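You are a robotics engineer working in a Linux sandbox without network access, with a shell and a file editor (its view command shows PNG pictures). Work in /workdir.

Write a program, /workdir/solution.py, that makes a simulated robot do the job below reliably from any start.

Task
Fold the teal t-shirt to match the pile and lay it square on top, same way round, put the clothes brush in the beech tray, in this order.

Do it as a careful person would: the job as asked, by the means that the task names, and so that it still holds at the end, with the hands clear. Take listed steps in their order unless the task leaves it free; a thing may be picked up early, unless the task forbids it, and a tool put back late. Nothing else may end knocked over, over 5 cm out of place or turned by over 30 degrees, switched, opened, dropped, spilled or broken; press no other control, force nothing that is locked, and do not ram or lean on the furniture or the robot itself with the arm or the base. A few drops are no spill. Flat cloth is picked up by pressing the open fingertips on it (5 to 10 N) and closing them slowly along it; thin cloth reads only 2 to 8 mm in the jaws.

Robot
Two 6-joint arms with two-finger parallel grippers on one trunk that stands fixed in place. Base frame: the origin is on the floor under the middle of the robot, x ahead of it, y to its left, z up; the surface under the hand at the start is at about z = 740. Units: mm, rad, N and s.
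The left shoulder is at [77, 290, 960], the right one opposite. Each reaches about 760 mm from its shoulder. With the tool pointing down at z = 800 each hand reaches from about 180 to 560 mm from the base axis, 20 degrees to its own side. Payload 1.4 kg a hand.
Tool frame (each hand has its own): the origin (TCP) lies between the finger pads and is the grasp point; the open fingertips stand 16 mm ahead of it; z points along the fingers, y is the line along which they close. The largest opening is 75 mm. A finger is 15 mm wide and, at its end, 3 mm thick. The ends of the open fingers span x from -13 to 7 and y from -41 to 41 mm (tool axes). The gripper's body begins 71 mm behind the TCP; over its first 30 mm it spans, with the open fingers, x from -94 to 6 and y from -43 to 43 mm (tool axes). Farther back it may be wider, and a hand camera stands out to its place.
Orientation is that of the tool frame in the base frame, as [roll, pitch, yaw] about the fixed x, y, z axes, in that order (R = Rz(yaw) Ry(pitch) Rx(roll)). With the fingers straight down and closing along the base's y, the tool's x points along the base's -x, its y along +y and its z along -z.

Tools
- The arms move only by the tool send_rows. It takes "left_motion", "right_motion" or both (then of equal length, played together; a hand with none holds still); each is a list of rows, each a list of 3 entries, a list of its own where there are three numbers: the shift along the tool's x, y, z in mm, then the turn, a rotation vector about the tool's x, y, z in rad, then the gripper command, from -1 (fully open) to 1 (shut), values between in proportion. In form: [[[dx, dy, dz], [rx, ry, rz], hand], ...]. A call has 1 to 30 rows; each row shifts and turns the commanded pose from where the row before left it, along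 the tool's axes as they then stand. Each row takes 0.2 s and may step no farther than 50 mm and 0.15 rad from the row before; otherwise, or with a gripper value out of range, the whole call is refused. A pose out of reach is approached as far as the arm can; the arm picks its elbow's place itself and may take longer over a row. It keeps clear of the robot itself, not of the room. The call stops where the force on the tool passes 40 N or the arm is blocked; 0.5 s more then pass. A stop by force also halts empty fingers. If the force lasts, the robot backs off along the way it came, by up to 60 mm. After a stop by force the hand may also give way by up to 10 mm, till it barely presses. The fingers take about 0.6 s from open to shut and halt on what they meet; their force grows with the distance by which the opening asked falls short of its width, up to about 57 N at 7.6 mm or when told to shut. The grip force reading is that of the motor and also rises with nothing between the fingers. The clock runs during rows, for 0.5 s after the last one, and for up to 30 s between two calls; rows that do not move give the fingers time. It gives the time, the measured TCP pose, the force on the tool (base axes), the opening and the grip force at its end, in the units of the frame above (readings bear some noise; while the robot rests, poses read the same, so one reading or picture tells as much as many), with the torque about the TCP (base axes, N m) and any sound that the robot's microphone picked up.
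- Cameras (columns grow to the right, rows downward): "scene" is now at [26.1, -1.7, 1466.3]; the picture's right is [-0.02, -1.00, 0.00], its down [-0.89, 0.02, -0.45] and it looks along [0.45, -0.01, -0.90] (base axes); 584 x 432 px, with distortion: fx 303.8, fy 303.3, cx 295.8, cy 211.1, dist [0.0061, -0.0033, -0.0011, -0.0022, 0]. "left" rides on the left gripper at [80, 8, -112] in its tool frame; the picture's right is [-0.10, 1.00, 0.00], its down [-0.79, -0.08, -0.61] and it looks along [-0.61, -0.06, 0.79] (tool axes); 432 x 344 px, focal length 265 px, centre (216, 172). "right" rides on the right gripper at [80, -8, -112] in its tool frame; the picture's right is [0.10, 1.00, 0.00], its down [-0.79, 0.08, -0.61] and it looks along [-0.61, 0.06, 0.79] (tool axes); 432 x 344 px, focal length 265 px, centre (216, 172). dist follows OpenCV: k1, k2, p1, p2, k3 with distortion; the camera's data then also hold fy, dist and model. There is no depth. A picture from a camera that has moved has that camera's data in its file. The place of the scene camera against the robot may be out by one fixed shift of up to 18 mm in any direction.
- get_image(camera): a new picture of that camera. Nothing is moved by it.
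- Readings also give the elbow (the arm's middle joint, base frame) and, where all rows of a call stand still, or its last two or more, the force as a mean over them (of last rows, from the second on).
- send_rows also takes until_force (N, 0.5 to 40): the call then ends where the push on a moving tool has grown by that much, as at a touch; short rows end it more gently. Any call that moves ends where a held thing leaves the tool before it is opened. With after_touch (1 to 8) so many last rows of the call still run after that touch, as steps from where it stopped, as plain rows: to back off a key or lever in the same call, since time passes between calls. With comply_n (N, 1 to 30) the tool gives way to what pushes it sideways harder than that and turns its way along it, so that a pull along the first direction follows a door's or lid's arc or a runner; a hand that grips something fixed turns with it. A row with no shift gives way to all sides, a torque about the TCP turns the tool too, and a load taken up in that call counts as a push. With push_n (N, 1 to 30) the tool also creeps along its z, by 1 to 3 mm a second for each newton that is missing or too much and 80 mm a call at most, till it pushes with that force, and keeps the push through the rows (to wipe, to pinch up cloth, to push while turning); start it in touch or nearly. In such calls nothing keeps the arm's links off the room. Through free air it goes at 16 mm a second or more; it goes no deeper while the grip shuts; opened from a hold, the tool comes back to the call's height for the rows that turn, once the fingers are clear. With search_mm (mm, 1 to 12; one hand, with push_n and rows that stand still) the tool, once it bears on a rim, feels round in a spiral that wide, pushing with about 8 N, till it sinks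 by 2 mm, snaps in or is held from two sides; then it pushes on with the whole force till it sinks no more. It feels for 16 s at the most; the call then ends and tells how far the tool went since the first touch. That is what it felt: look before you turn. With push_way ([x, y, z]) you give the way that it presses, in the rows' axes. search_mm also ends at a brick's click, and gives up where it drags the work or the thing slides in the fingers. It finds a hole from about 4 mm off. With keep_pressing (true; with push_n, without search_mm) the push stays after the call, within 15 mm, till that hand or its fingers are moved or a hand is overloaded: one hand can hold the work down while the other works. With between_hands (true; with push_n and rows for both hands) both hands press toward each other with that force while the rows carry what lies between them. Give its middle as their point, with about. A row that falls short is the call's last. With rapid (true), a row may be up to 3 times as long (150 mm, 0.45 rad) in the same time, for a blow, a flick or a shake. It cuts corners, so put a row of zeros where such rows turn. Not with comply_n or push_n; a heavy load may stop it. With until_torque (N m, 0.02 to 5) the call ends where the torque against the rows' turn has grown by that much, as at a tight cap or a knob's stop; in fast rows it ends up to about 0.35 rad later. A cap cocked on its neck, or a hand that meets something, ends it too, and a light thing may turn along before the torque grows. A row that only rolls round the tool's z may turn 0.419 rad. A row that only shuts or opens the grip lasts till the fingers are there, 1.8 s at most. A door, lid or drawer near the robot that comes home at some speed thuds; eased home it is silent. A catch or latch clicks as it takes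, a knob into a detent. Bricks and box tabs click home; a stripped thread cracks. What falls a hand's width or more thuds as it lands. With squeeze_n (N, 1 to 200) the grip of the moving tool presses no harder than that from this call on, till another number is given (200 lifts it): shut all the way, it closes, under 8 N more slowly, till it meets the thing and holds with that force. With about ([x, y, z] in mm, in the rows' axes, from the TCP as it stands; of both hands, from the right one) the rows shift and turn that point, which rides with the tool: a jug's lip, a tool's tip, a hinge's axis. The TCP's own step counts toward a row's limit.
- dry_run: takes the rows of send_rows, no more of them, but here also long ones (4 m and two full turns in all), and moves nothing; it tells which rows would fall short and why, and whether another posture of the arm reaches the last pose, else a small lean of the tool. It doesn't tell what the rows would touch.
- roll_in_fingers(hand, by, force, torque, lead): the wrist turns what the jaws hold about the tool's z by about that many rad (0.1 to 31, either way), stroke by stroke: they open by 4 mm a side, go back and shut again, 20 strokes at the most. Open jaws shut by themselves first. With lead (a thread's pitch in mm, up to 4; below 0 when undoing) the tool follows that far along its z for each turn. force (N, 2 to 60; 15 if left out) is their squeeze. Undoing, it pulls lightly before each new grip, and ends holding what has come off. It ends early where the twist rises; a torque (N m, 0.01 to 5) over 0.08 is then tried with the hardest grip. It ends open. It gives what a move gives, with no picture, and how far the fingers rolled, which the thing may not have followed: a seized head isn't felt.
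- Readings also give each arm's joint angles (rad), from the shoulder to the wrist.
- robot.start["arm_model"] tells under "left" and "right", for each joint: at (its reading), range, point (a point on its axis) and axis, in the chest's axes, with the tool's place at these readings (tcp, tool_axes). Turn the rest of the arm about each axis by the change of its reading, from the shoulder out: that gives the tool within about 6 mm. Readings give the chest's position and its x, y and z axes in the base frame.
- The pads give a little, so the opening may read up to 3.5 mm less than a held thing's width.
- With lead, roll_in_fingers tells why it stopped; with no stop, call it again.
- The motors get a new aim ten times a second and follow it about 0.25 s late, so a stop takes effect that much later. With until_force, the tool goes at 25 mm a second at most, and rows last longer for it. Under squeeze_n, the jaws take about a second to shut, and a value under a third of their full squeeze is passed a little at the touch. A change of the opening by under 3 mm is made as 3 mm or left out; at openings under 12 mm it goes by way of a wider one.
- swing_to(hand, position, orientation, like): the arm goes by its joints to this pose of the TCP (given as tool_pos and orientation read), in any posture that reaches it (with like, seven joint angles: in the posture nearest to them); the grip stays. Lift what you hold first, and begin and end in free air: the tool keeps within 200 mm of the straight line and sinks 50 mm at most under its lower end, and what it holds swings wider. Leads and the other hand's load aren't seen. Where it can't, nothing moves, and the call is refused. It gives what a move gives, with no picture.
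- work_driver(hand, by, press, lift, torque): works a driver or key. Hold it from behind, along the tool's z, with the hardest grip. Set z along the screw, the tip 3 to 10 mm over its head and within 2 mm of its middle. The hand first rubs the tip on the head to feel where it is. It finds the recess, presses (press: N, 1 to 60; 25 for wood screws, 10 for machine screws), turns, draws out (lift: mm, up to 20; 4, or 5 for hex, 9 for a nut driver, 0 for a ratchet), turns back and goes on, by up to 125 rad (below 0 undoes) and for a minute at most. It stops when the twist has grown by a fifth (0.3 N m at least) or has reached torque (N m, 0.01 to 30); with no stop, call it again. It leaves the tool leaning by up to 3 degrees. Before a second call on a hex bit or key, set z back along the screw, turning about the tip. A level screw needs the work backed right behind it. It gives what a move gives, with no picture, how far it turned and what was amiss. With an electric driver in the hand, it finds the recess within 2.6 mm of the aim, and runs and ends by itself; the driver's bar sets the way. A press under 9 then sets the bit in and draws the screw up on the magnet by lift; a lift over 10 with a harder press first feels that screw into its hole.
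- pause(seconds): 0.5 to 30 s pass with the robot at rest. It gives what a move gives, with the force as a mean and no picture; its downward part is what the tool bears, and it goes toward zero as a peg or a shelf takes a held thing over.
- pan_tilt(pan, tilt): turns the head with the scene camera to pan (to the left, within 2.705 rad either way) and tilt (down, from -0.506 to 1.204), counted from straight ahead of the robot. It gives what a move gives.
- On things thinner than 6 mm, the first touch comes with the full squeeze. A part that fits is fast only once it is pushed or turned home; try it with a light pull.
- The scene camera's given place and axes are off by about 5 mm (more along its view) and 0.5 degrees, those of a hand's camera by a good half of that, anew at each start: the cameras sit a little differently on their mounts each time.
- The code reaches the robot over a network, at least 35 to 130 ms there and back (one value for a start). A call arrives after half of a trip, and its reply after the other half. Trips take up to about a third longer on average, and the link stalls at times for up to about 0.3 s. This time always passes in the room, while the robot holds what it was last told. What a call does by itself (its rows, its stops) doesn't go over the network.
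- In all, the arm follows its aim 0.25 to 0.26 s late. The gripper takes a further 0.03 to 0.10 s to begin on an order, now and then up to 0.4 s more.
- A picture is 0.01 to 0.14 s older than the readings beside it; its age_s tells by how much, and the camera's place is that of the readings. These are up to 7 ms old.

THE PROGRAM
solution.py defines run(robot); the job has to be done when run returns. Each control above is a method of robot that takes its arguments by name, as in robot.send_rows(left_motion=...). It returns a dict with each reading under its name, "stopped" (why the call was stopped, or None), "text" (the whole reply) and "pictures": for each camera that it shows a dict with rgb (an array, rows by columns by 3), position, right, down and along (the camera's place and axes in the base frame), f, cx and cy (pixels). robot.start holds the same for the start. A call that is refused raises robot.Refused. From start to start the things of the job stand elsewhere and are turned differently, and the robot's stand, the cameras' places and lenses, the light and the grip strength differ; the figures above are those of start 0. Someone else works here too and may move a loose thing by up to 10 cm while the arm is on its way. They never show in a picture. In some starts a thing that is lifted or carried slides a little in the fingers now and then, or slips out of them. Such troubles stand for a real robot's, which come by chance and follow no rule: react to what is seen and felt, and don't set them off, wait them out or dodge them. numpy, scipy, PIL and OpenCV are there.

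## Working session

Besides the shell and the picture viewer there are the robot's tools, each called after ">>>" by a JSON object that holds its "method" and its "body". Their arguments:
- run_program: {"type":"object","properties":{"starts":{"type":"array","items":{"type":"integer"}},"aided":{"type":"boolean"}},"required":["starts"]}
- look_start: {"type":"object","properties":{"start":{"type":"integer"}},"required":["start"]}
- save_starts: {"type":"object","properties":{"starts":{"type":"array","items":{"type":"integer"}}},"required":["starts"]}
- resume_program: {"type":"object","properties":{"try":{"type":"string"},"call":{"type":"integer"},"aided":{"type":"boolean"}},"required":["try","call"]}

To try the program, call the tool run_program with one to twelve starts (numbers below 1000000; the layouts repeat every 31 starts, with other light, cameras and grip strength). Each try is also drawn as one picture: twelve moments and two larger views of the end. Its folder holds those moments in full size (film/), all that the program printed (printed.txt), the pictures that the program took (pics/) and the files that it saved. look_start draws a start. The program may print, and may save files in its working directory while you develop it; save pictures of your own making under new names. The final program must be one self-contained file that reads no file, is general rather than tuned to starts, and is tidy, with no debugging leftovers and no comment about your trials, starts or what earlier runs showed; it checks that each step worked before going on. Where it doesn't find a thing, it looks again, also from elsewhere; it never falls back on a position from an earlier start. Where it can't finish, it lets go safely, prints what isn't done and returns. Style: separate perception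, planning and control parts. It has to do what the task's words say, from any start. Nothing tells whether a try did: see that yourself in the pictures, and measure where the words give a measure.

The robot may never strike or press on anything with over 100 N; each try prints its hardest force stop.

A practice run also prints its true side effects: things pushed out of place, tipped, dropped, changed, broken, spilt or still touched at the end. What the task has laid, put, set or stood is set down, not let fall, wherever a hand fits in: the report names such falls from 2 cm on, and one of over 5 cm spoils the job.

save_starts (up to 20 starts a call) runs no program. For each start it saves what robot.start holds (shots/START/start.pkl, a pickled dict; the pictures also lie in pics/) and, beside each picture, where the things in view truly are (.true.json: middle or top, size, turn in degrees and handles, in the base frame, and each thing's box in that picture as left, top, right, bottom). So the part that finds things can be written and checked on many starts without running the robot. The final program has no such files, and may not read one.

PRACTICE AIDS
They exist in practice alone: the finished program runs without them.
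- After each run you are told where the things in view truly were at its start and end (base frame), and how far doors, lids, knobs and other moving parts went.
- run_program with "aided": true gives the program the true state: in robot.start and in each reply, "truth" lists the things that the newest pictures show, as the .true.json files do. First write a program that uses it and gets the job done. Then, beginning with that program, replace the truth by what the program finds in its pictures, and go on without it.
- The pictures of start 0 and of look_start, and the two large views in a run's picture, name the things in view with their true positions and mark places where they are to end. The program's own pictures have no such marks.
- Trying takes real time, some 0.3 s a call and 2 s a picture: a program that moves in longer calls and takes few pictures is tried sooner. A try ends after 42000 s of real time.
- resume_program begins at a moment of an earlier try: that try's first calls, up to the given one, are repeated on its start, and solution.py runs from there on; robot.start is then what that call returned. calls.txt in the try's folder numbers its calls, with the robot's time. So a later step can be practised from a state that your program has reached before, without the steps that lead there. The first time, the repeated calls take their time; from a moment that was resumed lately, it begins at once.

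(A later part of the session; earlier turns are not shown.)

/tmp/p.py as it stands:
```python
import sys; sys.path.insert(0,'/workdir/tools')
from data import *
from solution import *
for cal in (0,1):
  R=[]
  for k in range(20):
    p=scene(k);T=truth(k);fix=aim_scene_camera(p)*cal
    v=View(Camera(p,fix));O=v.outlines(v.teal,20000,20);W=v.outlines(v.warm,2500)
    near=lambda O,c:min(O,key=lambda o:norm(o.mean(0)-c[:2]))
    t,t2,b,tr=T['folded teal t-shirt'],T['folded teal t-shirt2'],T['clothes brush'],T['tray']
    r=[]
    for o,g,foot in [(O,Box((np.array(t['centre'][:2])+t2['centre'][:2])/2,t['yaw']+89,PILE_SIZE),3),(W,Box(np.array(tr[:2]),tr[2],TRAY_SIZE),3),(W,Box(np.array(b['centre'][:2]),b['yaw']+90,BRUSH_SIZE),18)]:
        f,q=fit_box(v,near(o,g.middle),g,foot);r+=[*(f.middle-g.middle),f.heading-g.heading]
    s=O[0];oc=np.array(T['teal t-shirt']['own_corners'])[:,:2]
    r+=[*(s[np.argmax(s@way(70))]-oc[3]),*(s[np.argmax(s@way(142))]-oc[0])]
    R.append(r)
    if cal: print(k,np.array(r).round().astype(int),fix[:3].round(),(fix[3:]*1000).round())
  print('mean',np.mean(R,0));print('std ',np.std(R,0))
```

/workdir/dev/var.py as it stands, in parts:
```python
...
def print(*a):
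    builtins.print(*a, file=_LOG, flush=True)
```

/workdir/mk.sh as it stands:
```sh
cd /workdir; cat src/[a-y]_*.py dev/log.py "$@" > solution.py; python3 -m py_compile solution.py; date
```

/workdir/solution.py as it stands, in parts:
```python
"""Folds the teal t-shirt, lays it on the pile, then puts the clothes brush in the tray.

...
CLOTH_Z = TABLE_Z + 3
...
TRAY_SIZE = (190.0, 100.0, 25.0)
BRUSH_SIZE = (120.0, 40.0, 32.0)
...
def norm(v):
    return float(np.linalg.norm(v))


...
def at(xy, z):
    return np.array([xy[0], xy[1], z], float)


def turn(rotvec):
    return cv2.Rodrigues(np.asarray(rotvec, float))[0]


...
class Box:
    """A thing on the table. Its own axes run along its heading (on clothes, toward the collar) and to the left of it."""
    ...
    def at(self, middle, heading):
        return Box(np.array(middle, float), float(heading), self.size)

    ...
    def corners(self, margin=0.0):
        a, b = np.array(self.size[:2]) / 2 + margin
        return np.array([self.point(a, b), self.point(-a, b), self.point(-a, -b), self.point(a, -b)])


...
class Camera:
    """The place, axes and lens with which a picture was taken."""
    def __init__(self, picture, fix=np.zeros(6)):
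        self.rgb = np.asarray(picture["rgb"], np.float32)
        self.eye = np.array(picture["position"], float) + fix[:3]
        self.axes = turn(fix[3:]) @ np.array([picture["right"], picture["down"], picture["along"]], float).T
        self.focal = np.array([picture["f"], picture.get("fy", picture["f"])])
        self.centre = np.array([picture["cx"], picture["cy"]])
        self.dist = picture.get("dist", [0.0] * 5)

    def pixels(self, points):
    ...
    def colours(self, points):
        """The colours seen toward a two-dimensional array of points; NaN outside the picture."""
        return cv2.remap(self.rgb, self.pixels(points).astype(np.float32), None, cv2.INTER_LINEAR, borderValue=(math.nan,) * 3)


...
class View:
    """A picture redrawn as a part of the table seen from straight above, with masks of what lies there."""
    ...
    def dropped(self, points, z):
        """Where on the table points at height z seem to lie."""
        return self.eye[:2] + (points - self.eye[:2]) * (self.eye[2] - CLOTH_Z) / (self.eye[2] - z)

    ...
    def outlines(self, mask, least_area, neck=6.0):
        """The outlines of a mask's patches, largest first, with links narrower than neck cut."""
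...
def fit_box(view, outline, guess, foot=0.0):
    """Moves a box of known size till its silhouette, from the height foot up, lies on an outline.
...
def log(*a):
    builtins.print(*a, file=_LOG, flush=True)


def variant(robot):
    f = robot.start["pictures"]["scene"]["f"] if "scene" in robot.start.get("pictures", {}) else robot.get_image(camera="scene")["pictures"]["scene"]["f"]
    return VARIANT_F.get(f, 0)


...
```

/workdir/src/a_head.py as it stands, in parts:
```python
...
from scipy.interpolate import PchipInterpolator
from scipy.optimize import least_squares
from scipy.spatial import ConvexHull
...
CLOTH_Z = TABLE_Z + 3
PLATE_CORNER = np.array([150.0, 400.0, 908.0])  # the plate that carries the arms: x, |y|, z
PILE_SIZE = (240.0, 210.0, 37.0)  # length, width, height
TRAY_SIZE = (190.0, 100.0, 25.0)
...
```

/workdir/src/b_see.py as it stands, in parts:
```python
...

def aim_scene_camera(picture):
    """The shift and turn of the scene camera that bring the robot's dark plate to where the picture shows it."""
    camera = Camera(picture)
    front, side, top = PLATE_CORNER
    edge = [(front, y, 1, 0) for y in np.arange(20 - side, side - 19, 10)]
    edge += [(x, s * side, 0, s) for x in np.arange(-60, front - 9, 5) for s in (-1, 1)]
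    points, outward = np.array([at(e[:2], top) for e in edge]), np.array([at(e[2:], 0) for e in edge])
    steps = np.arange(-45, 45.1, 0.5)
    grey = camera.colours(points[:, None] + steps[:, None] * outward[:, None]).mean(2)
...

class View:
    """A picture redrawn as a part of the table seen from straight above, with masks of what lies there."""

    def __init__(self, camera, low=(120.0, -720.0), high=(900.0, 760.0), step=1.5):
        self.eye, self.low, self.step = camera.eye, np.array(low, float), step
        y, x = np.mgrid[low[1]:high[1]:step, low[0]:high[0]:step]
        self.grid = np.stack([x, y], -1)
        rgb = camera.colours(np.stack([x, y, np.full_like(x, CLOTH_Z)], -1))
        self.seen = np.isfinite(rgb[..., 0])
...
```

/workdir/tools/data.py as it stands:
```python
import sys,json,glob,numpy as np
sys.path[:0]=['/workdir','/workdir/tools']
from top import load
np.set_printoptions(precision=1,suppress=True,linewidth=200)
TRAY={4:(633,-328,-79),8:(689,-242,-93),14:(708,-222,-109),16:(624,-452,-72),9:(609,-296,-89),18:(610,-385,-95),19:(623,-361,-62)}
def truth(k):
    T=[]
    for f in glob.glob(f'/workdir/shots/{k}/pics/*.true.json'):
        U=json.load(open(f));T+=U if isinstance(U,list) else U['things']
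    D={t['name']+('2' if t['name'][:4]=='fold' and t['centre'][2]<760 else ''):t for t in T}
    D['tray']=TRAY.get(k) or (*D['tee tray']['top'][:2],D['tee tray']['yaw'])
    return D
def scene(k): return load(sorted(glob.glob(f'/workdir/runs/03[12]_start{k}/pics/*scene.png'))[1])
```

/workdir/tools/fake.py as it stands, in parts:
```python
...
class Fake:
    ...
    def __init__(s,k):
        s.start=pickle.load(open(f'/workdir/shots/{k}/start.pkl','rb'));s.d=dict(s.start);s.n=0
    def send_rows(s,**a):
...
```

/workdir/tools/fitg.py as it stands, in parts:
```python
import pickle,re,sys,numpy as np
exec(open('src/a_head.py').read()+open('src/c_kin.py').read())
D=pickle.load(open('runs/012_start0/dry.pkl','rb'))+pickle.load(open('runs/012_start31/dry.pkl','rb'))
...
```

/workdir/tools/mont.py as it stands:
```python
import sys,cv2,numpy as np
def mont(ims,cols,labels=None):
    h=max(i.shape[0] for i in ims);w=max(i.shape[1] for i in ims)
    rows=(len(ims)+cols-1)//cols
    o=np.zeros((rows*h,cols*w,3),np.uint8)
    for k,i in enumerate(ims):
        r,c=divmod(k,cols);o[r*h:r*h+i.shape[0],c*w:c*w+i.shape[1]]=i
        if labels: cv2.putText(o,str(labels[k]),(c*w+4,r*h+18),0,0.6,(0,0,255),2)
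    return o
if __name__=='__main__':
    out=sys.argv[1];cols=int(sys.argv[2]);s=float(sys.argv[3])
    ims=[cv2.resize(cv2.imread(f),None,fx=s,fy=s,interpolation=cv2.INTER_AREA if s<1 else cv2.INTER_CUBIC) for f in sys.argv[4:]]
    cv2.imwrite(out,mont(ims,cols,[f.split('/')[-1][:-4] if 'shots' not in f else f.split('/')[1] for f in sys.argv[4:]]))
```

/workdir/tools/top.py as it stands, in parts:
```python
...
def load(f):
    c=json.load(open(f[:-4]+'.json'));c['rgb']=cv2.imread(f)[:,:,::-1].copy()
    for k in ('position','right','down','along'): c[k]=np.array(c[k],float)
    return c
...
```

View /workdir/v/a.png

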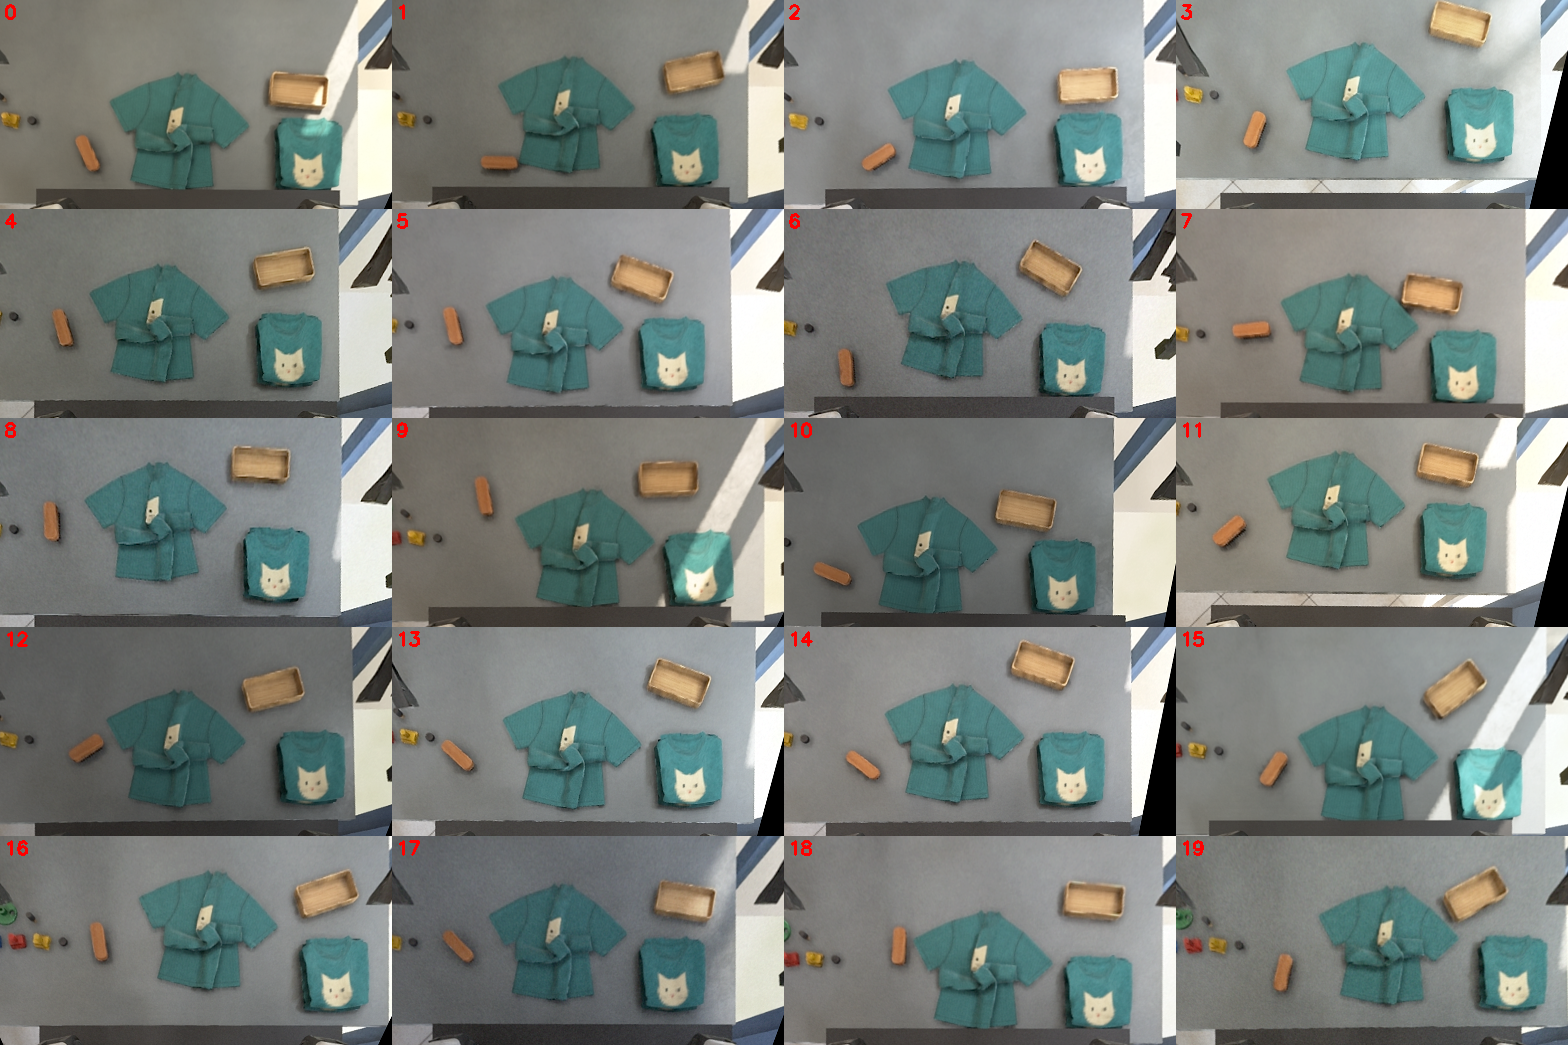

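```bash
cd /workdir && cat > /tmp/q.py <<'E'
import sys; sys.path.insert(0,'/workdir/tools')
from data import *
from solution import *
from mont import mont
ims=[]
for k in (4,7,9,15):
    p=scene(k);c=Camera(p);im=cv2.resize((255*(p['rgb'][:,:,::-1]/255.)**.6).astype('u1'),None,fx=1.4,fy=1.4,interpolation=cv2.INTER_CUBIC)
    for x in np.arange(-150,151,25):
        for y in np.arange(-400,401,50):
            if abs(y)==400 or abs(x)==150:
                u=(c.pixels(np.array([x,y,908.]))+.5)*1.4
                cv2.circle(im,(int(u[0]),int(u[1])),1,(0,0,255),-1)
    ims.append(im[200:])
cv2.imwrite('v/a.png',mont(ims,2))
E
python3 /tmp/q.py
```

```text
(no output)
```

View /workdir/v/a.png

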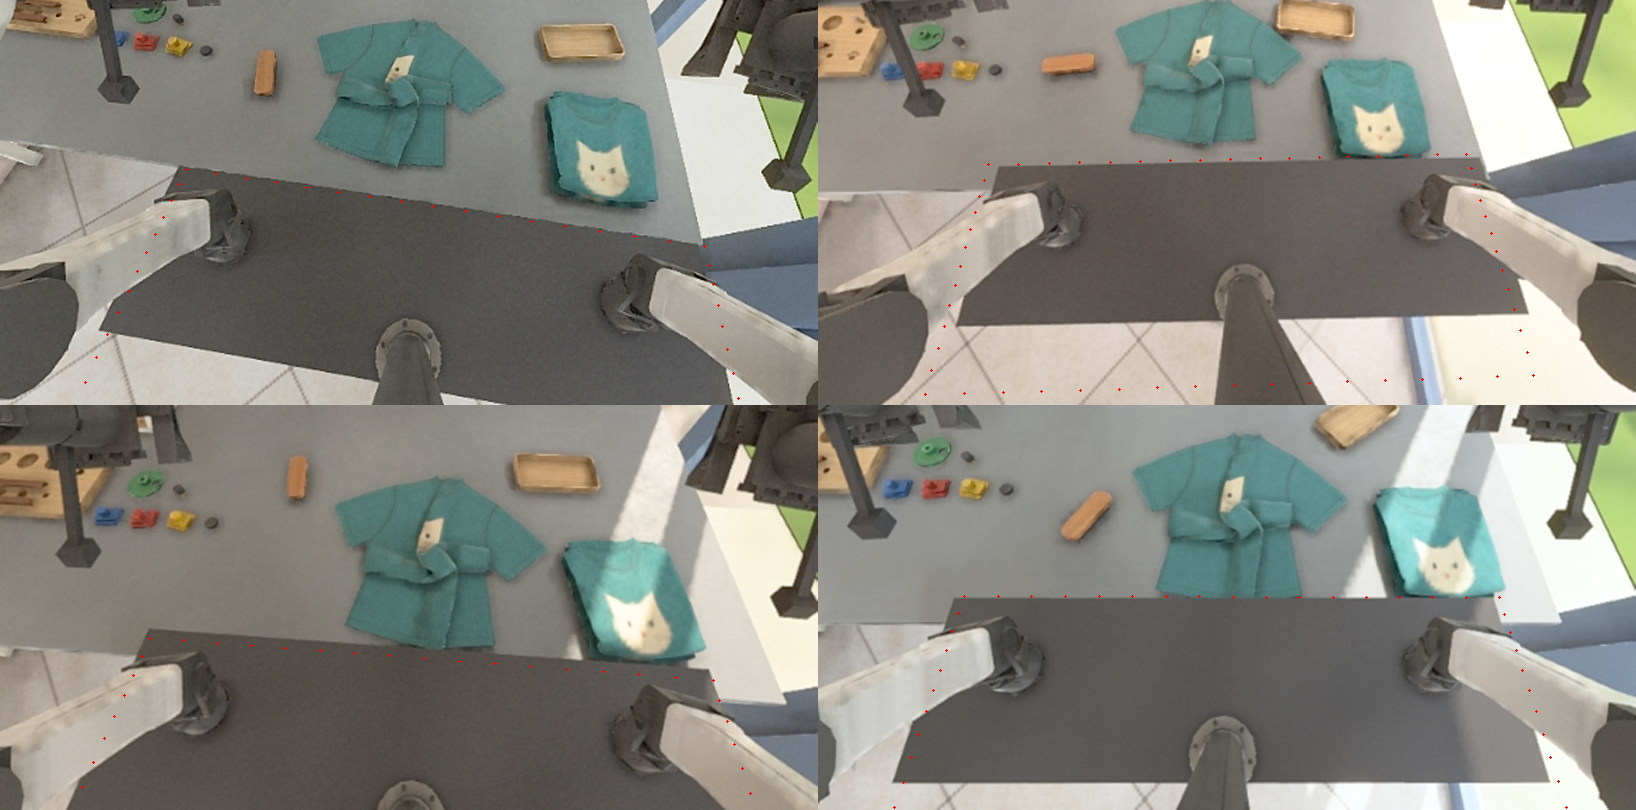

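```bash
cd /workdir && cat > /tmp/q.py <<'E'
import sys,pickle; sys.path.insert(0,'/workdir/tools')
from data import *
from solution import *
def edges(picture):
    camera = Camera(picture)
    front, side, top = 150,397,908; rear=-80
    edge = [(x, y, s, 0) for y in np.arange(40 - side, side - 39, 10) for x,s in ((front,1),(rear,-1))]
    edge += [(x, s * side, 0, s) for x in np.arange(rear+15, front - 14, 4) for s in (-1, 1)]
    points, outward = np.array([at(e[:2], top) for e in edge]), np.array([at(e[2:], 0) for e in edge])
    steps = np.arange(-45, 45.1, 0.5)
    grey = camera.colours(points[:, None] + steps[:, None] * outward[:, None]).mean(2)
    plate = np.nanmedian(grey[:, :16])
    found = []
    for i, line in enumerate(grey):
        inside = line[:16].mean()
        k = int(np.argmax(line > 1.3 * inside + 6))
        if 16 < k < len(steps) - 16 and 0.6 * plate < line[:k - 8].min() and line[:k - 8].max() < 1.6 * plate:
            rise = np.maximum.accumulate(line[k - 10:k + 16])
            found.append((i, np.interp((inside + rise[-1]) / 2, rise, steps[k - 10:k + 16])))
    found = np.array([f for f in found if np.isfinite(f[1])])
    points, outward = points[found[:, 0].astype(int)], outward[found[:, 0].astype(int)]
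    return points + found[:, 1:] * outward - camera.eye, outward
D=[]
for k in range(20):
    p=scene(k);s=pickle.load(open(f'shots/{k}/start.pkl','rb'))['pictures']['scene'];T=truth(k)
    assert norm(np.array(s['position'])-p['position'])<1.5,(s['position'],p['position'])
    E=[edges(p),edges(s)]
    v=View(Camera(p));W=v.outlines(v.warm,2500);near=lambda O,c:min(O,key=lambda o:norm(o.mean(0)-c[:2]))
    b,tr=T['clothes brush'],T['tray'];A=[]
    for g,foot,z in [(Box(np.array(tr[:2]),tr[2],TRAY_SIZE),3,755),(Box(np.array(b['centre'][:2]),b['yaw']+90,BRUSH_SIZE),18,765)]:
        f,q=fit_box(v,near(W,g.middle),g,foot);A.append((at(f.middle,z)-v.eye,at(g.middle,z)))
    D.append((v.eye,np.vstack([e[0] for e in E]),np.vstack([e[1] for e in E]),A))
pickle.dump(D,open('/tmp/cal.pkl','wb'))
E
python3 /tmp/q.py; cat > /tmp/r.py <<'E'
import sys,pickle; sys.path.insert(0,'/workdir/tools')
from data import *
from solution import *
D=pickle.load(open('/tmp/cal.pkl','rb'))
doubt=np.array([9,9,10,.005,.005,.005])
def plate(d,fix,g):
    eye,t=d[0]+fix[:3],d[1]@turn(fix[3:]).T;h=eye+t*(g[4]-eye[2])/t[:,2:];o=d[2]
    return (h*o).sum(1)-np.select([o[:,0]>0,o[:,0]<0,o[:,1]>0],g[:3],g[3])
def anch(d,fix,g):
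    eye=d[0]+fix[:3];r=[]
    for i,(ray,P) in enumerate(d[3]):
        t=turn(fix[3:])@ray;r+=list((eye+t*(P[2]-eye[2])/t[2]-P)[:2])
    return np.array(r)-g[5:9]
rob=lambda r:r/np.sqrt(1+(r/1.5)**2)**.9/3
def res(x,f=rob):
    g=x[:9];return np.concatenate([np.r_[f(plate(d,fx,g)),anch(d,fx,g)/1.5,fx/doubt] for d,fx in zip(D,x[9:].reshape(-1,6))])
x=np.r_[150,80,397,397,908,0,0,0,0,np.zeros(120)];sc=np.r_[np.ones(9)*5,np.tile(doubt,20)]
x=least_squares(res,x,x_scale=sc,args=(lambda r:r/np.sqrt(1+(r/1.5)**2)**.5/3,),max_nfev=30).x
x=least_squares(res,x,x_scale=sc,max_nfev=30).x
print(x[:9])
for k,(d,fx) in enumerate(zip(D,x[9:].reshape(-1,6))):
    r=plate(d,fx,x);o=d[2]
    print(k,fx[:3].round(),(fx[3:]*1e3).round(),anch(d,fx,x).round(),[(int(m.sum()),int((abs(r[m])>3).sum()),round(float(np.median(r[m])),1) if m.any() else 0) for m in (o[:,0]>0,o[:,0]<0,o[:,1]>0,o[:,1]<0)])
print(x[9:].reshape(-1,6).mean(0)/doubt,x[9:].reshape(-1,6).std(0)/doubt)
E
time python3 /tmp/r.py
```

```text
[  28.2  -27.4    5.9   -2.9 1471.4   10.6   -5.5    6.3    4.8]
0 [2. 6. 7.] [-10.   7.  -0.] [-0.  1.  1.  0.] [(87, 0, -0.0), (16, 0, 0.1), (56, 0, -0.0), (57, 0, 0.0)]
1 [-1.  9.  5.] [-10.   8.  -3.] [-0.  5.  4. -5.] [(95, 0, 0.0), (128, 0, 0.1), (57, 0, 0.2), (48, 0, 0.2)]
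2 [ 1. 11.  6.] [-2. 12. -8.] [ 1.  1.  0. -1.] [(110, 0, -0.0), (128, 0, 0.0), (56, 0, -0.0), (54, 0, 0.0)]
3 [ -2. -10.   3.] [24. -6. 11.] [-0. -1. -1. -1.] [(126, 0, 0.0), (16, 0, -0.1), (58, 0, 0.1), (9, 0, -0.6)]
4 [-1. -7.  4.] [-8. -3.  1.] [-1. -0.  0.  1.] [(116, 0, 0.0), (66, 0, 0.0), (58, 0, -0.0), (35, 0, -0.0)]
5 [ 2. -7.  7.] [  0. -18.  -6.] [-0. -1. -2.  1.] [(135, 0, 0.1), (86, 0, -0.0), (60, 0, 0.0), (31, 0, 0.0)]
6 [-2. -1.  4.] [-24.   6. -11.] [-0.  4.  3. -2.] [(95, 0, -0.0), (106, 0, 0.1), (58, 0, 0.0), (49, 0, 0.2)]
7 [ 6.  6. 10.] [ 9.  1. 10.] [-0. -2.  0.  1.] [(106, 0, 0.0), (131, 0, 0.0), (47, 0, -0.0), (49, 0, -0.1)]
8 [2. 4. 7.] [-13.  -8.  -3.] [-1. -5. -2.  5.] [(139, 0, 0.0), (129, 0, -0.1), (60, 0, -0.1), (36, 0, -0.2)]
9 [-9. -2. -2.] [-2. -2. -4.] [ 1.  3.  0. -3.] [(79, 0, -0.0), (0, 0, 0), (49, 0, 0.1), (16, 0, 0.4)]
10 [  6. -11.   9.] [ 4. -4.  9.] [-0. -5. -1.  4.] [(94, 0, -0.0), (78, 0, -0.1), (57, 0, -0.0), (28, 0, -0.4)]
11 [ -1. -11.   4.] [-3.  5.  7.] [-0.  3.  3. -3.] [(117, 0, -0.0), (44, 0, 0.2), (57, 0, 0.1), (10, 0, 0.5)]
12 [-1. -1.  5.] [ -7.  -8. -12.] [ 0.  0. -1.  1.] [(127, 0, 0.0), (24, 0, 0.0), (55, 0, -0.0), (38, 0, 0.1)]
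13 [ 2. -6.  6.] [16. -7. 12.] [-1. -2. -1.  1.] [(125, 0, -0.0), (45, 0, -0.1), (56, 0, 0.0), (10, 0, -0.7)]
14 [  1. -11.   2.] [ 19. -10.   5.] [ 0. -2. -2.  0.] [(127, 0, -0.1), (32, 0, -0.8), (51, 0, 0.2), (1, 1, -3.6)]
15 [1. 4. 6.] [-14.   1. -11.] [ 1. -2. -2.  4.] [(97, 0, -0.0), (114, 0, -0.1), (59, 0, -0.2), (2, 0, -0.3)]
16 [-2.  6.  4.] [-1.  6.  1.] [ 0.  0.  1. -0.] [(119, 0, -0.0), (0, 0, 0), (37, 0, 0.0), (48, 0, 0.0)]
17 [-1. -2.  5.] [4. 6. 3.] [ 1.  4.  2. -4.] [(99, 0, -0.0), (63, 0, 0.1), (59, 0, 0.1), (42, 0, 0.1)]
18 [ 2. 13.  7.] [2. 3. 4.] [-0. -2. -0.  1.] [(89, 0, 0.0), (99, 0, -0.0), (51, 0, -0.1), (55, 0, -0.0)]
19 [-4.  9.  3.] [ 1. -2. -8.] [ 1. -1. -2.  1.] [(120, 0, 0.0), (57, 0, -0.0), (51, 0, -0.1), (57, 0, 0.0)]
[ 0.   0.   0.5 -0.1 -0.1 -0. ] [0.4 0.9 0.3 2.3 1.4 1.5]
real	0m18.013s
user	0m17.993s
sys	0m0.155s
```

```bash
cd /workdir && sed -i 's/h=eye+t\*(g\[4\]-eye\[2\])/h=eye+t*(float(sys.argv[1])-eye[2])/' /tmp/r.py && python3 /tmp/r.py 908; python3 /tmp/r.py 900 | sed -n '1p;$p'
```

```text
[ 1.5e+02  7.2e+01  4.0e+02  4.0e+02  8.5e+08  5.1e+00 -1.2e+00  2.4e+00  3.1e+00]
0 [-6. -1. -2.] [-2. -2.  4.] [-0.  1.  1. -0.] [(87, 14, 0.1), (16, 0, 0.2), (56, 10, -0.1), (57, 8, -0.1)]
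1 [-14.  -2.  10.] [3. 3. 3.] [0. 1. 0. 0.] [(95, 4, -0.1), (128, 0, -0.0), (57, 6, -0.1), (48, 14, 0.1)]
2 [-7.  6.  3.] [ 5.  7. -7.] [ 0. -1. -0.  1.] [(110, 8, -0.0), (128, 0, -0.1), (56, 7, -0.1), (54, 11, -0.1)]
3 [ 2. 12. -5.] [ 6. -3.  3.] [ 0. -0. -0. -1.] [(126, 4, -0.0), (16, 0, 0.0), (58, 6, 0.1), (9, 5, -53.0)]
4 [-2. -4. -2.] [-9. -3.  0.] [-1.  0.  0.  1.] [(116, 1, 0.3), (66, 2, 0.3), (58, 14, -0.2), (35, 8, -0.3)]
5 [ 9. -8.  2.] [  2. -11.  -4.] [-0. -0. -1. -0.] [(135, 3, 0.4), (86, 2, 0.0), (60, 16, -0.0), (31, 13, -0.0)]
6 [-11. -19.   4.] [-6.  3. -2.] [-0.  1. -0.  1.] [(95, 3, 0.1), (106, 0, 0.1), (58, 8, -0.1), (49, 11, 0.1)]
7 [ 7. 15.  1.] [4. 1. 5.] [-0. -1.  1.  0.] [(106, 10, -0.1), (131, 3, -0.1), (47, 6, 0.0), (49, 20, -0.1)]
8 [19. -1. -1.] [-8.  3.  4.] [-0. -0.  1.  1.] [(139, 27, 0.2), (129, 3, 0.1), (60, 20, -0.3), (36, 14, -0.2)]
9 [-8. -5. -2.] [ 1.  4. -1.] [ 1.  1. -0. -1.] [(79, 5, -0.0), (0, 0, 0), (49, 13, -0.1), (16, 16, -14.3)]
10 [11. -1. -3.] [-3. -2.  9.] [-0. -1. -0.  0.] [(94, 23, 0.1), (78, 0, 0.0), (57, 14, -0.1), (28, 9, -0.2)]
11 [-10. -12.   2.] [-2.  0.  9.] [ 0.  0.  0. -1.] [(117, 3, -0.1), (44, 0, -0.2), (57, 12, 0.0), (10, 4, 0.8)]
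12 [ 2. -5. -3.] [ -2.  -6. -11.] [-0.  1. -0. -1.] [(127, 3, 0.1), (24, 0, 0.3), (55, 13, -0.0), (38, 6, -0.0)]
13 [ 5.  8. -1.] [ 5. -4.  8.] [-0. -1. -1. -1.] [(125, 2, -0.1), (45, 3, -0.1), (56, 7, 0.0), (10, 8, -29.1)]
14 [ 8.  8. -5.] [ 3. -4. -1.] [-0. -0. -1. -0.] [(127, 1, 0.2), (32, 0, 0.0), (51, 11, 0.0), (1, 1, -37.8)]
15 [  8. -13.   1.] [ 1.  7. -1.] [ 1. -0.  0.  1.] [(97, 25, -0.1), (114, 0, -0.1), (59, 9, -0.2), (2, 2, -15.9)]
16 [-5.  4. -1.] [1. 4. 1.] [-0. -0.  0. -0.] [(119, 2, -0.1), (0, 0, 0), (37, 12, -0.1), (48, 9, -0.1)]
17 [-10.  -3.   5.] [6. 2. 5.] [ 1. -0. -1. -0.] [(99, 3, -0.2), (63, 0, -0.3), (59, 7, 0.1), (42, 9, -0.0)]
18 [ 5. 12. -2.] [4. 3. 4.] [-0. -1.  1. -0.] [(89, 11, -0.2), (99, 2, -0.1), (51, 6, 0.0), (55, 14, -0.1)]
19 [-2.  9. -9.] [ 3. -4. -9.] [-0.  1.  0. -0.] [(120, 2, 0.1), (57, 1, 0.1), (51, 6, -0.1), (57, 14, 0.0)]
[ 0.   0.  -0.   0.1 -0.   0.2] [1.  1.  0.4 0.9 0.9 1.1]
[ 1.5e+02  7.3e+01  4.1e+02  4.1e+02  2.4e+09  4.8e+00 -1.1e+00  2.2e+00  2.9e+00]
[ 0.   0.  -0.1  0.1 -0.   0.2] [1.  1.  0.4 0.9 0.9 1.1]
```

```bash
cd /workdir && sed -i 's/^print(x\[:9\])/x[4]=0;print(x[:9].round(1).tolist(),(res(x)**2).sum())/' /tmp/r.py && for z in 905 910 920; do python3 /tmp/r.py $z | sed -n '1p'; done
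```

```text
[153.8, 72.3, 404.5, 404.6, 0.0, 5.0, -1.2, 2.3, 3.0] 419.29170417654086
[152.7, 71.5, 401.1, 401.1, 0.0, 5.1, -1.3, 2.4, 3.1] 418.50685971580566
[150.6, 69.8, 394.2, 394.1, 0.0, 5.4, -1.4, 2.6, 3.3] 417.44857800525233
```

```bash
cd /workdir && python3 - <<'E'
import re
s=open('src/b_see.py').read()
a=s.index('def aim_scene_camera');b=s.index('class View')
s=s[:a]+'''def plate_edge(picture):
    """Rays from the scene camera to the rim of the robot's dark plate, each with the rim's true place and outward direction."""
    camera = Camera(picture)
    front, side, top = PLATE_CORNER
    rim = [(x, y, s, 0) for y in np.arange(40 - side, side - 39, 12) for x, s in ((front, 1), (PLATE_REAR, -1))]
    rim += [(x, s * side, 0, s) for x in np.arange(PLATE_REAR + 12, front - 11, 4) for s in (-1, 1)]
    points, outward = np.array([at(r[:2], top) for r in rim]), np.array([at(r[2:], 0) for r in rim])
    steps = np.arange(-40, 40.1, 0.25)
    grey = camera.colours(points[:, None] + steps[:, None] * outward[:, None]).mean(2)
    blur = lambda width, order: np.nan_to_num(gaussian_filter1d(grey, width, order=order, mode="nearest"))
    rise, rows = blur(4, 1), np.arange(len(grey))
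    peak = (rise / (blur(12, 0) + 10)).argmax(1)
    peak = np.where(np.abs(np.arange(len(steps)) - peak[:, None]) < 10, rise, 0).argmax(1)
    inner, outer = (np.nan_to_num(grey[rows, np.clip(peak + d, 0, len(steps) - 1)]) for d in (-16, 16))
    good = (outer > 1.2 * inner + 4) & (inner < 1.8 * np.nanmedian(grey[:, :40])) & (np.abs(steps[peak]) < 35)
    return (points + steps[peak, None] * outward - camera.eye)[good], points[good], outward[good]


def aim_scene_camera(pictures):
    """The shift and turn of the scene camera that bring the robot's plate to where its pictures show it."""
    rays, points, outward = (np.vstack(part) for part in zip(*map(plate_edge, pictures)))
    doubt = np.array([9.0, 9.0, 6.0, 0.005, 0.005, 0.005])

    def misfit(fix, slack):
        eye, turned = np.array(pictures[0]["position"]) + fix[:3], rays @ turn(fix[3:]).T
        gaps = ((eye + turned * (PLATE_CORNER[2] - eye[2]) / turned[:, 2:] - points) * outward).sum(1) / slack
        return np.concatenate([0.7 * np.sign(gaps) * np.sqrt(np.log1p(gaps ** 2)), fix / doubt])

    fix = np.zeros(6)
    for slack in (12.0, 5.0, 2.0, 1.0):
        fix = least_squares(misfit, fix, x_scale=doubt, args=(slack,)).x
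    return fix


'''+s[b:]
open('src/b_see.py','w').write(s)
s=open('src/a_head.py').read()
s=s.replace('''PLATE_CORNER = np.array([150.0, 400.0, 908.0])  # the plate that carries the arms: x, |y|, z
''','''PLATE_CORNER = np.array([152.7, 401.0, 910.0])  # the plate that carries the arms: x, |y|, z
PLATE_REAR = -71.5
''').replace('from scipy.optimize','from scipy.ndimage import gaussian_filter1d\nfrom scipy.optimize')
open('src/a_head.py','w').write(s)
s=open('tools/data.py').read()
s+='''
def start(k):
    import pickle
    return pickle.load(open(f'/workdir/shots/{k}/start.pkl','rb'))
'''
open('tools/data.py','w').write(s)
E
sed -i 's/fix=aim_scene_camera(p)\*cal/fix=aim_scene_camera([p,start(k)["pictures"]["scene"]])/; s/for cal in (0,1)/for cal in (1,)/' /tmp/p.py; sh mk.sh; python3 /tmp/p.py
```

```text
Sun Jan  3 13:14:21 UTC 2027
0 [-11   1  -2   5   0   0   3   3   1  -1   2   4  -8] [-7. -3. -2.] [ 1. -3.  4.]
1 [-11  -2  -3   5   0   1   3   4   0  -2   2   2 -10] [-14.  -3.  10.] [4. 2. 3.]
2 [-9 -2 -3  6 -2  0  3  4  0 -2  2  4 -8] [-8.  5.  3.] [ 6.  4. -7.]
3 [-12  -3  -3   5  -2   0   2   2   1  -4  -1   2 -10] [ 2. 11. -5.] [ 7. -3.  2.]
4 [-12   0  -3   3  -1   0   1   3   0  -4   2   2  -8] [-1. -2. -2.] [-11.  -0.   0.]
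5 [-13   0  -3   2  -1   0   0   2   1  -4   2   2  -9] [11. -9.  2.] [ 3. -7. -4.]
6 [-9  2 -3  5  0  0  2  4  0 -2  4  2 -8] [-11. -18.   5.] [-7.  3. -2.]
7 [-11  -1  -4   5  -2   0   4   4  -2  -2   2   2 -12] [ 7. 12.  1.] [ 7. -0.  5.]
8 [-11   0  -3   6  -2   0   4   5   1   0   2   2  -6] [18.  0. -1.] [-9.  2.  4.]
9 [ -8 -19  -3  13 -12   0   8  -1   1   2  -2   2 -14] [-11. -10.   8.] [-2.  2. -2.]
10 [-10  -4  -3   5  -2   0   2   4   1  -2   3   1 -10] [10. -1. -3.] [-3. -3.  9.]
11 [-10   1  -3   5   0   0   3   4   0  -4   1   2 -10] [-10. -14.   2.] [-0.  1. 10.]
12 [-12  -1  -3   4  -1  -1   2   2   1  -3   2   2  -8] [ 3. -5. -2.] [ -2.  -5. -11.]
13 [-10  -5  -3   6  -3   0   0   1  -1  -3   0   0 -10] [7. 9. 1.] [ 1. -0. 10.]
14 [-12  -4  -3   4  -3   0   2   2   1  -5   0   1 -10] [ 9.  7. -4.] [ 3. -2. -1.]
15 [-11  -1  -3   7  -2  -1   4   5   1  -1   3   1 -10] [  6. -15.   1.] [ 4.  4. -1.]
16 [-11  -3  -2   7  -3   0   4   3   0   0   3   3  -9] [-6.  5. -1.] [0. 1. 0.]
17 [-10  -1  -4   7  -2   0   3   3   0  -1   0   5  -8] [-12.  -5.   5.] [ 8. -0.  5.]
18 [-10  -1  -3   6  -3   0   5   3   1  -1   2   4  -8] [ 3.  9. -2.] [7. 0. 3.]
19 [-13   1  -3   2   0   0   3   3   1  -4   0   2  -9] [-1.  7. -9.] [  5.  -2. -10.]
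mean [-10.9  -2.   -3.    5.4  -2.    0.    2.9   2.9   0.3  -2.2   1.6   2.1  -9.4]
std  [1.3 4.2 0.4 2.2 2.6 0.4 1.7 1.3 0.8 1.7 1.5 1.1 1.7]
```

```bash
cd /workdir && cat > /tmp/q.py <<'E'
import sys; sys.path.insert(0,'/workdir/tools')
from data import *
from solution import *
from mont import mont
ims=[]
for k in (9,15):
  for p in (scene(k),start(k)['pictures']['scene']):
    c=Camera(p);im=cv2.resize((255*(p['rgb'][:,:,::-1]/255.)**.6).astype('u1'),None,fx=2,fy=2,interpolation=cv2.INTER_CUBIC)
    for r in plate_edge(p)[0]:
        u=(c.pixels(r+c.eye)+.5)*2
        cv2.circle(im,(int(u[0]),int(u[1])),1,(0,0,255),-1)
    ims.append(im[500:,850:])
cv2.imwrite('v/a.png',mont(ims,4))
E
python3 /tmp/q.py
```

```text
(no output)
```

View /workdir/v/a.png

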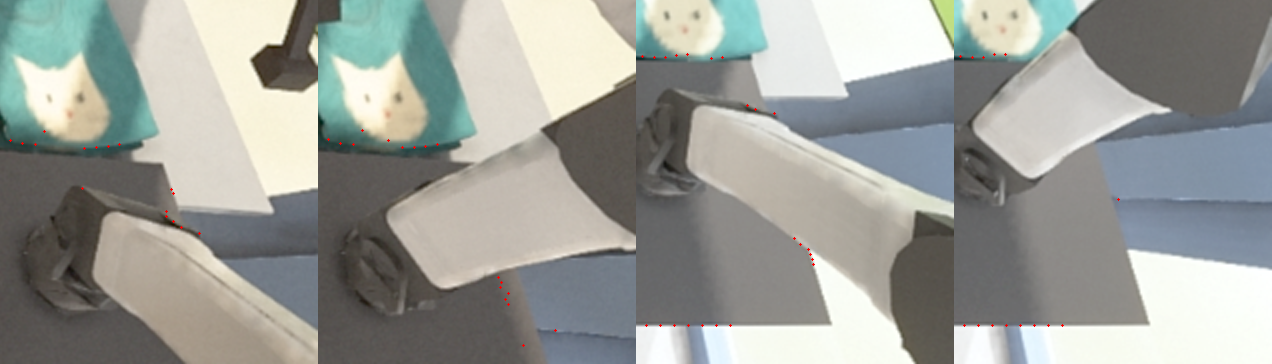

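```bash
cd /workdir && python3 - <<'E'
s=open('src/b_see.py').read()
s=s.replace('''    inner, outer = (np.nan_to_num(grey[rows, np.clip(peak + d, 0, len(steps) - 1)]) for d in (-16, 16))
    good = (outer > 1.2 * inner + 4) & (inner < 1.8 * np.nanmedian(grey[:, :40])) & (np.abs(steps[peak]) < 35)
''','''    deep, inner, outer = (np.nan_to_num(grey[rows, np.clip(peak + d, 0, len(steps) - 1)]) for d in (-40, -14, 14))
    good = (outer > 1.2 * inner + 4) & (inner < 1.8 * np.nanmedian(grey[:, :40]))
    good &= (np.abs(inner - deep) < 0.25 * (outer - inner)) & (np.abs(steps[peak]) < 35)
''')
open('src/b_see.py','w').write(s)
E
sh mk.sh; python3 /tmp/p.py | sed -n '10p;21,22p'
cat > /tmp/q.py <<'E'
import sys,pickle; sys.path.insert(0,'/workdir/tools')
from data import *
from solution import *
from top import *
ims=[]
for r in ('031_start0','031_start2','032_start10','032_start12'):
    D=pickle.load(open(f'runs/{r}/data.pkl','rb'))
    for tag,h in (('hem','right'),('shoulder','left'),('brush','left'),('tray','right')):
        p,poses,T=D[tag];c=Camera(p);im=(255*(p['rgb'][:,:,::-1]/255.)**.7).astype('u1')
        s=T['teal t-shirt'];P=[*s['own_corners'],s['neck'],at(T['clothes brush']['centre'],772),at(truth(int(r.split('t')[-1]))['tray'],745)]
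        for q in P:
            u=c.pixels(np.array(q,float));cv2.circle(im,(int(u[0]),int(u[1])),3,(0,0,255),-1)
        tip,R=poses[h]
        for sg in(-1,1):
            u=c.pixels(tip+R@[10,sg*(19 if tag in('hem','shoulder') else 37.5),0]);cv2.circle(im,(int(u[0]),int(u[1])),2,(0,255,255),-1)
        ims.append(im)
cv2.imwrite('v/a.png',cv2.resize(mont(ims,4),None,fx=.85,fy=.85,interpolation=cv2.INTER_AREA))
E
python3 /tmp/q.py
```

```text
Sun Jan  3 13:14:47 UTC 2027
9 [-11  -5  -3   8  -1   0   3   3   1  -2   2   2  -8] [-9. -4. -2.] [-1.  2. -1.]
mean [-10.9  -1.4  -3.    5.3  -1.4   0.1   2.7   3.2   0.4  -2.5   1.9   2.1  -9. ]
std  [1.2 1.9 0.4 1.6 1.1 0.3 1.4 1.  0.8 1.7 1.2 1.2 1.4]Traceback (most recent call last):
  File "/tmp/q.py", line 7, in <module>
    D=pickle.load(open(f'runs/{r}/data.pkl','rb'))
                  ~~~~^^^^^^^^^^^^^^^^^^^^^^^^^^^
FileNotFoundError: [Errno 2] No such file or directory: 'runs/032_start12/data.pkl'
```

View /workdir/v/a.png

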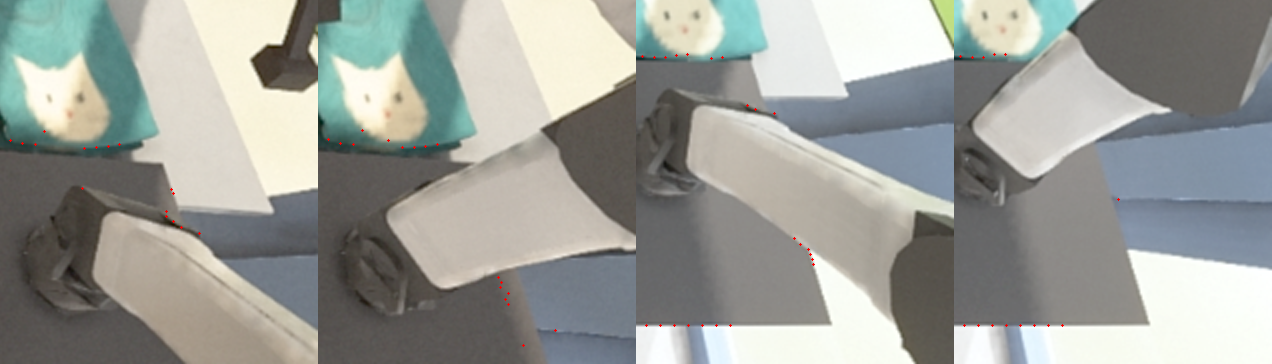

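```bash
cd /workdir && ls runs/*/data.pkl; sed -i "s/,'032_start12'//" /tmp/q.py; python3 /tmp/q.py
```

```text
runs/025_start0/data.pkl
runs/025_start31/data.pkl
runs/025_start62/data.pkl
runs/025_start93/data.pkl
runs/031_start0/data.pkl
runs/031_start2/data.pkl
runs/032_start10/data.pkl
```

View /workdir/v/a.png

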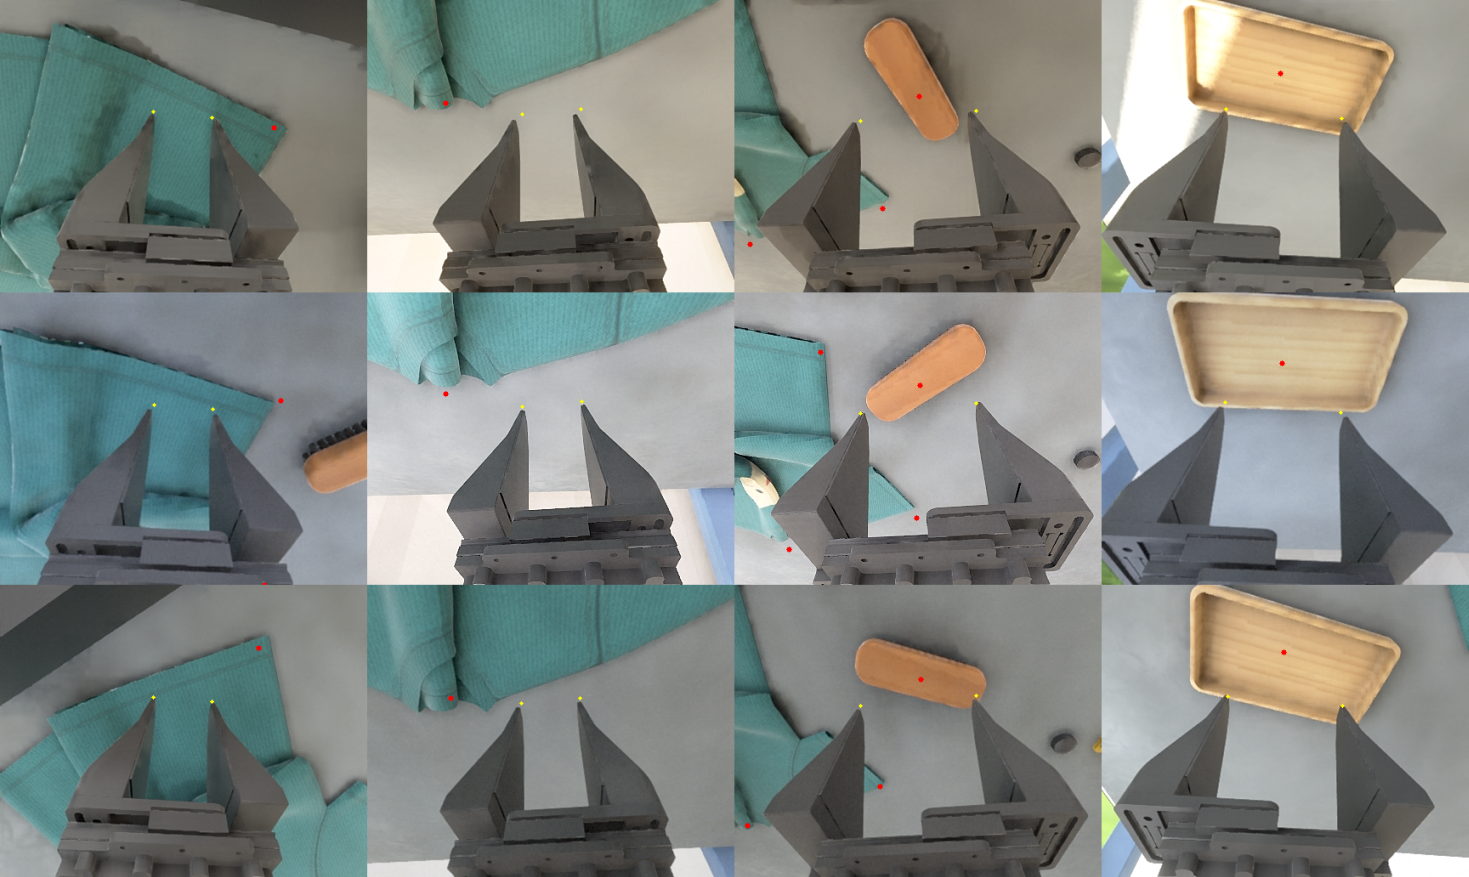

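```bash
cd /workdir
cat > /tmp/q.py <<'E'
import sys,pickle,re; sys.path.insert(0,'/workdir/tools')
from data import *
from solution import *
from top import *
S=[]
for k in range(20):
    p=scene(k);T=truth(k);fix=aim_scene_camera([p,start(k)["pictures"]["scene"]])
    S.append((p,fix,[(*T[n]['centre'][:2],T[n]['yaw']+90) for n in('folded teal t-shirt','folded teal t-shirt2')],str(k)))
for k in (0,31,62,93):
    d=f'runs/028_start{k}';F=sorted(glob.glob(d+'/pics/*scene.png'));L=open(d+'/log.txt').read().split('pic scene ')[1:]
    fix=aim_scene_camera([load(f) for f in F[:3]])
    for f,l in zip(F[-len(L):],L):
        P=sorted([(*eval(a),float(b)) for a,b in re.findall(r'truth pile (\[.*?\]) (\S+)',l)],key=lambda p:-p[2])
        tag=l.split()[0]
        if tag in('pushed','turned','butt') and len(P)==2: S.append((load(f),fix,[(p[0],p[1],p[3]) for p in P],tag))
pickle.dump(S,open('/tmp/piles.pkl','wb'));print(len(S))
ims=[]
for i in (3,8,16,20,21,22,24,25):
    p,fix,B,tag=S[i];c=Camera(p,fix);m=np.array(B[0][:2]);X,Y=np.meshgrid(m[0]+np.arange(190,-190,-1.),m[1]+np.arange(190,-190,-1.),indexing='ij')
    im=(255*(np.nan_to_num(c.colours(np.stack([X,Y,X*0+CLOTH_Z],-1)))[:,:,::-1]/255)**.7).astype('u1').copy();v=View(c,step=20)
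    for b,z,col in((B[0],777,(0,0,255)),(B[1],742,(0,255,255))):
        Q=v.dropped(Box(np.array(b[:2]),b[2],(234,204,0)).corners(),z)
        cv2.polylines(im,[np.round(190-(Q-m))[:,::-1].astype('i4')],True,col)
    ims.append(im)
cv2.imwrite('v/a.png',mont(ims,4))
print([(np.array(s[2][0])-s[2][1]).round().tolist() for s in S[:8]])
E
python3 /tmp/q.py
```

```text
32
[[3.0, -3.0, 2.0], [-1.0, -7.0, 3.0], [2.0, -5.0, 3.0], [3.0, -4.0, 2.0], [3.0, -3.0, 2.0], [3.0, -4.0, 2.0], [3.0, -1.0, 3.0], [3.0, -3.0, 3.0]]
```

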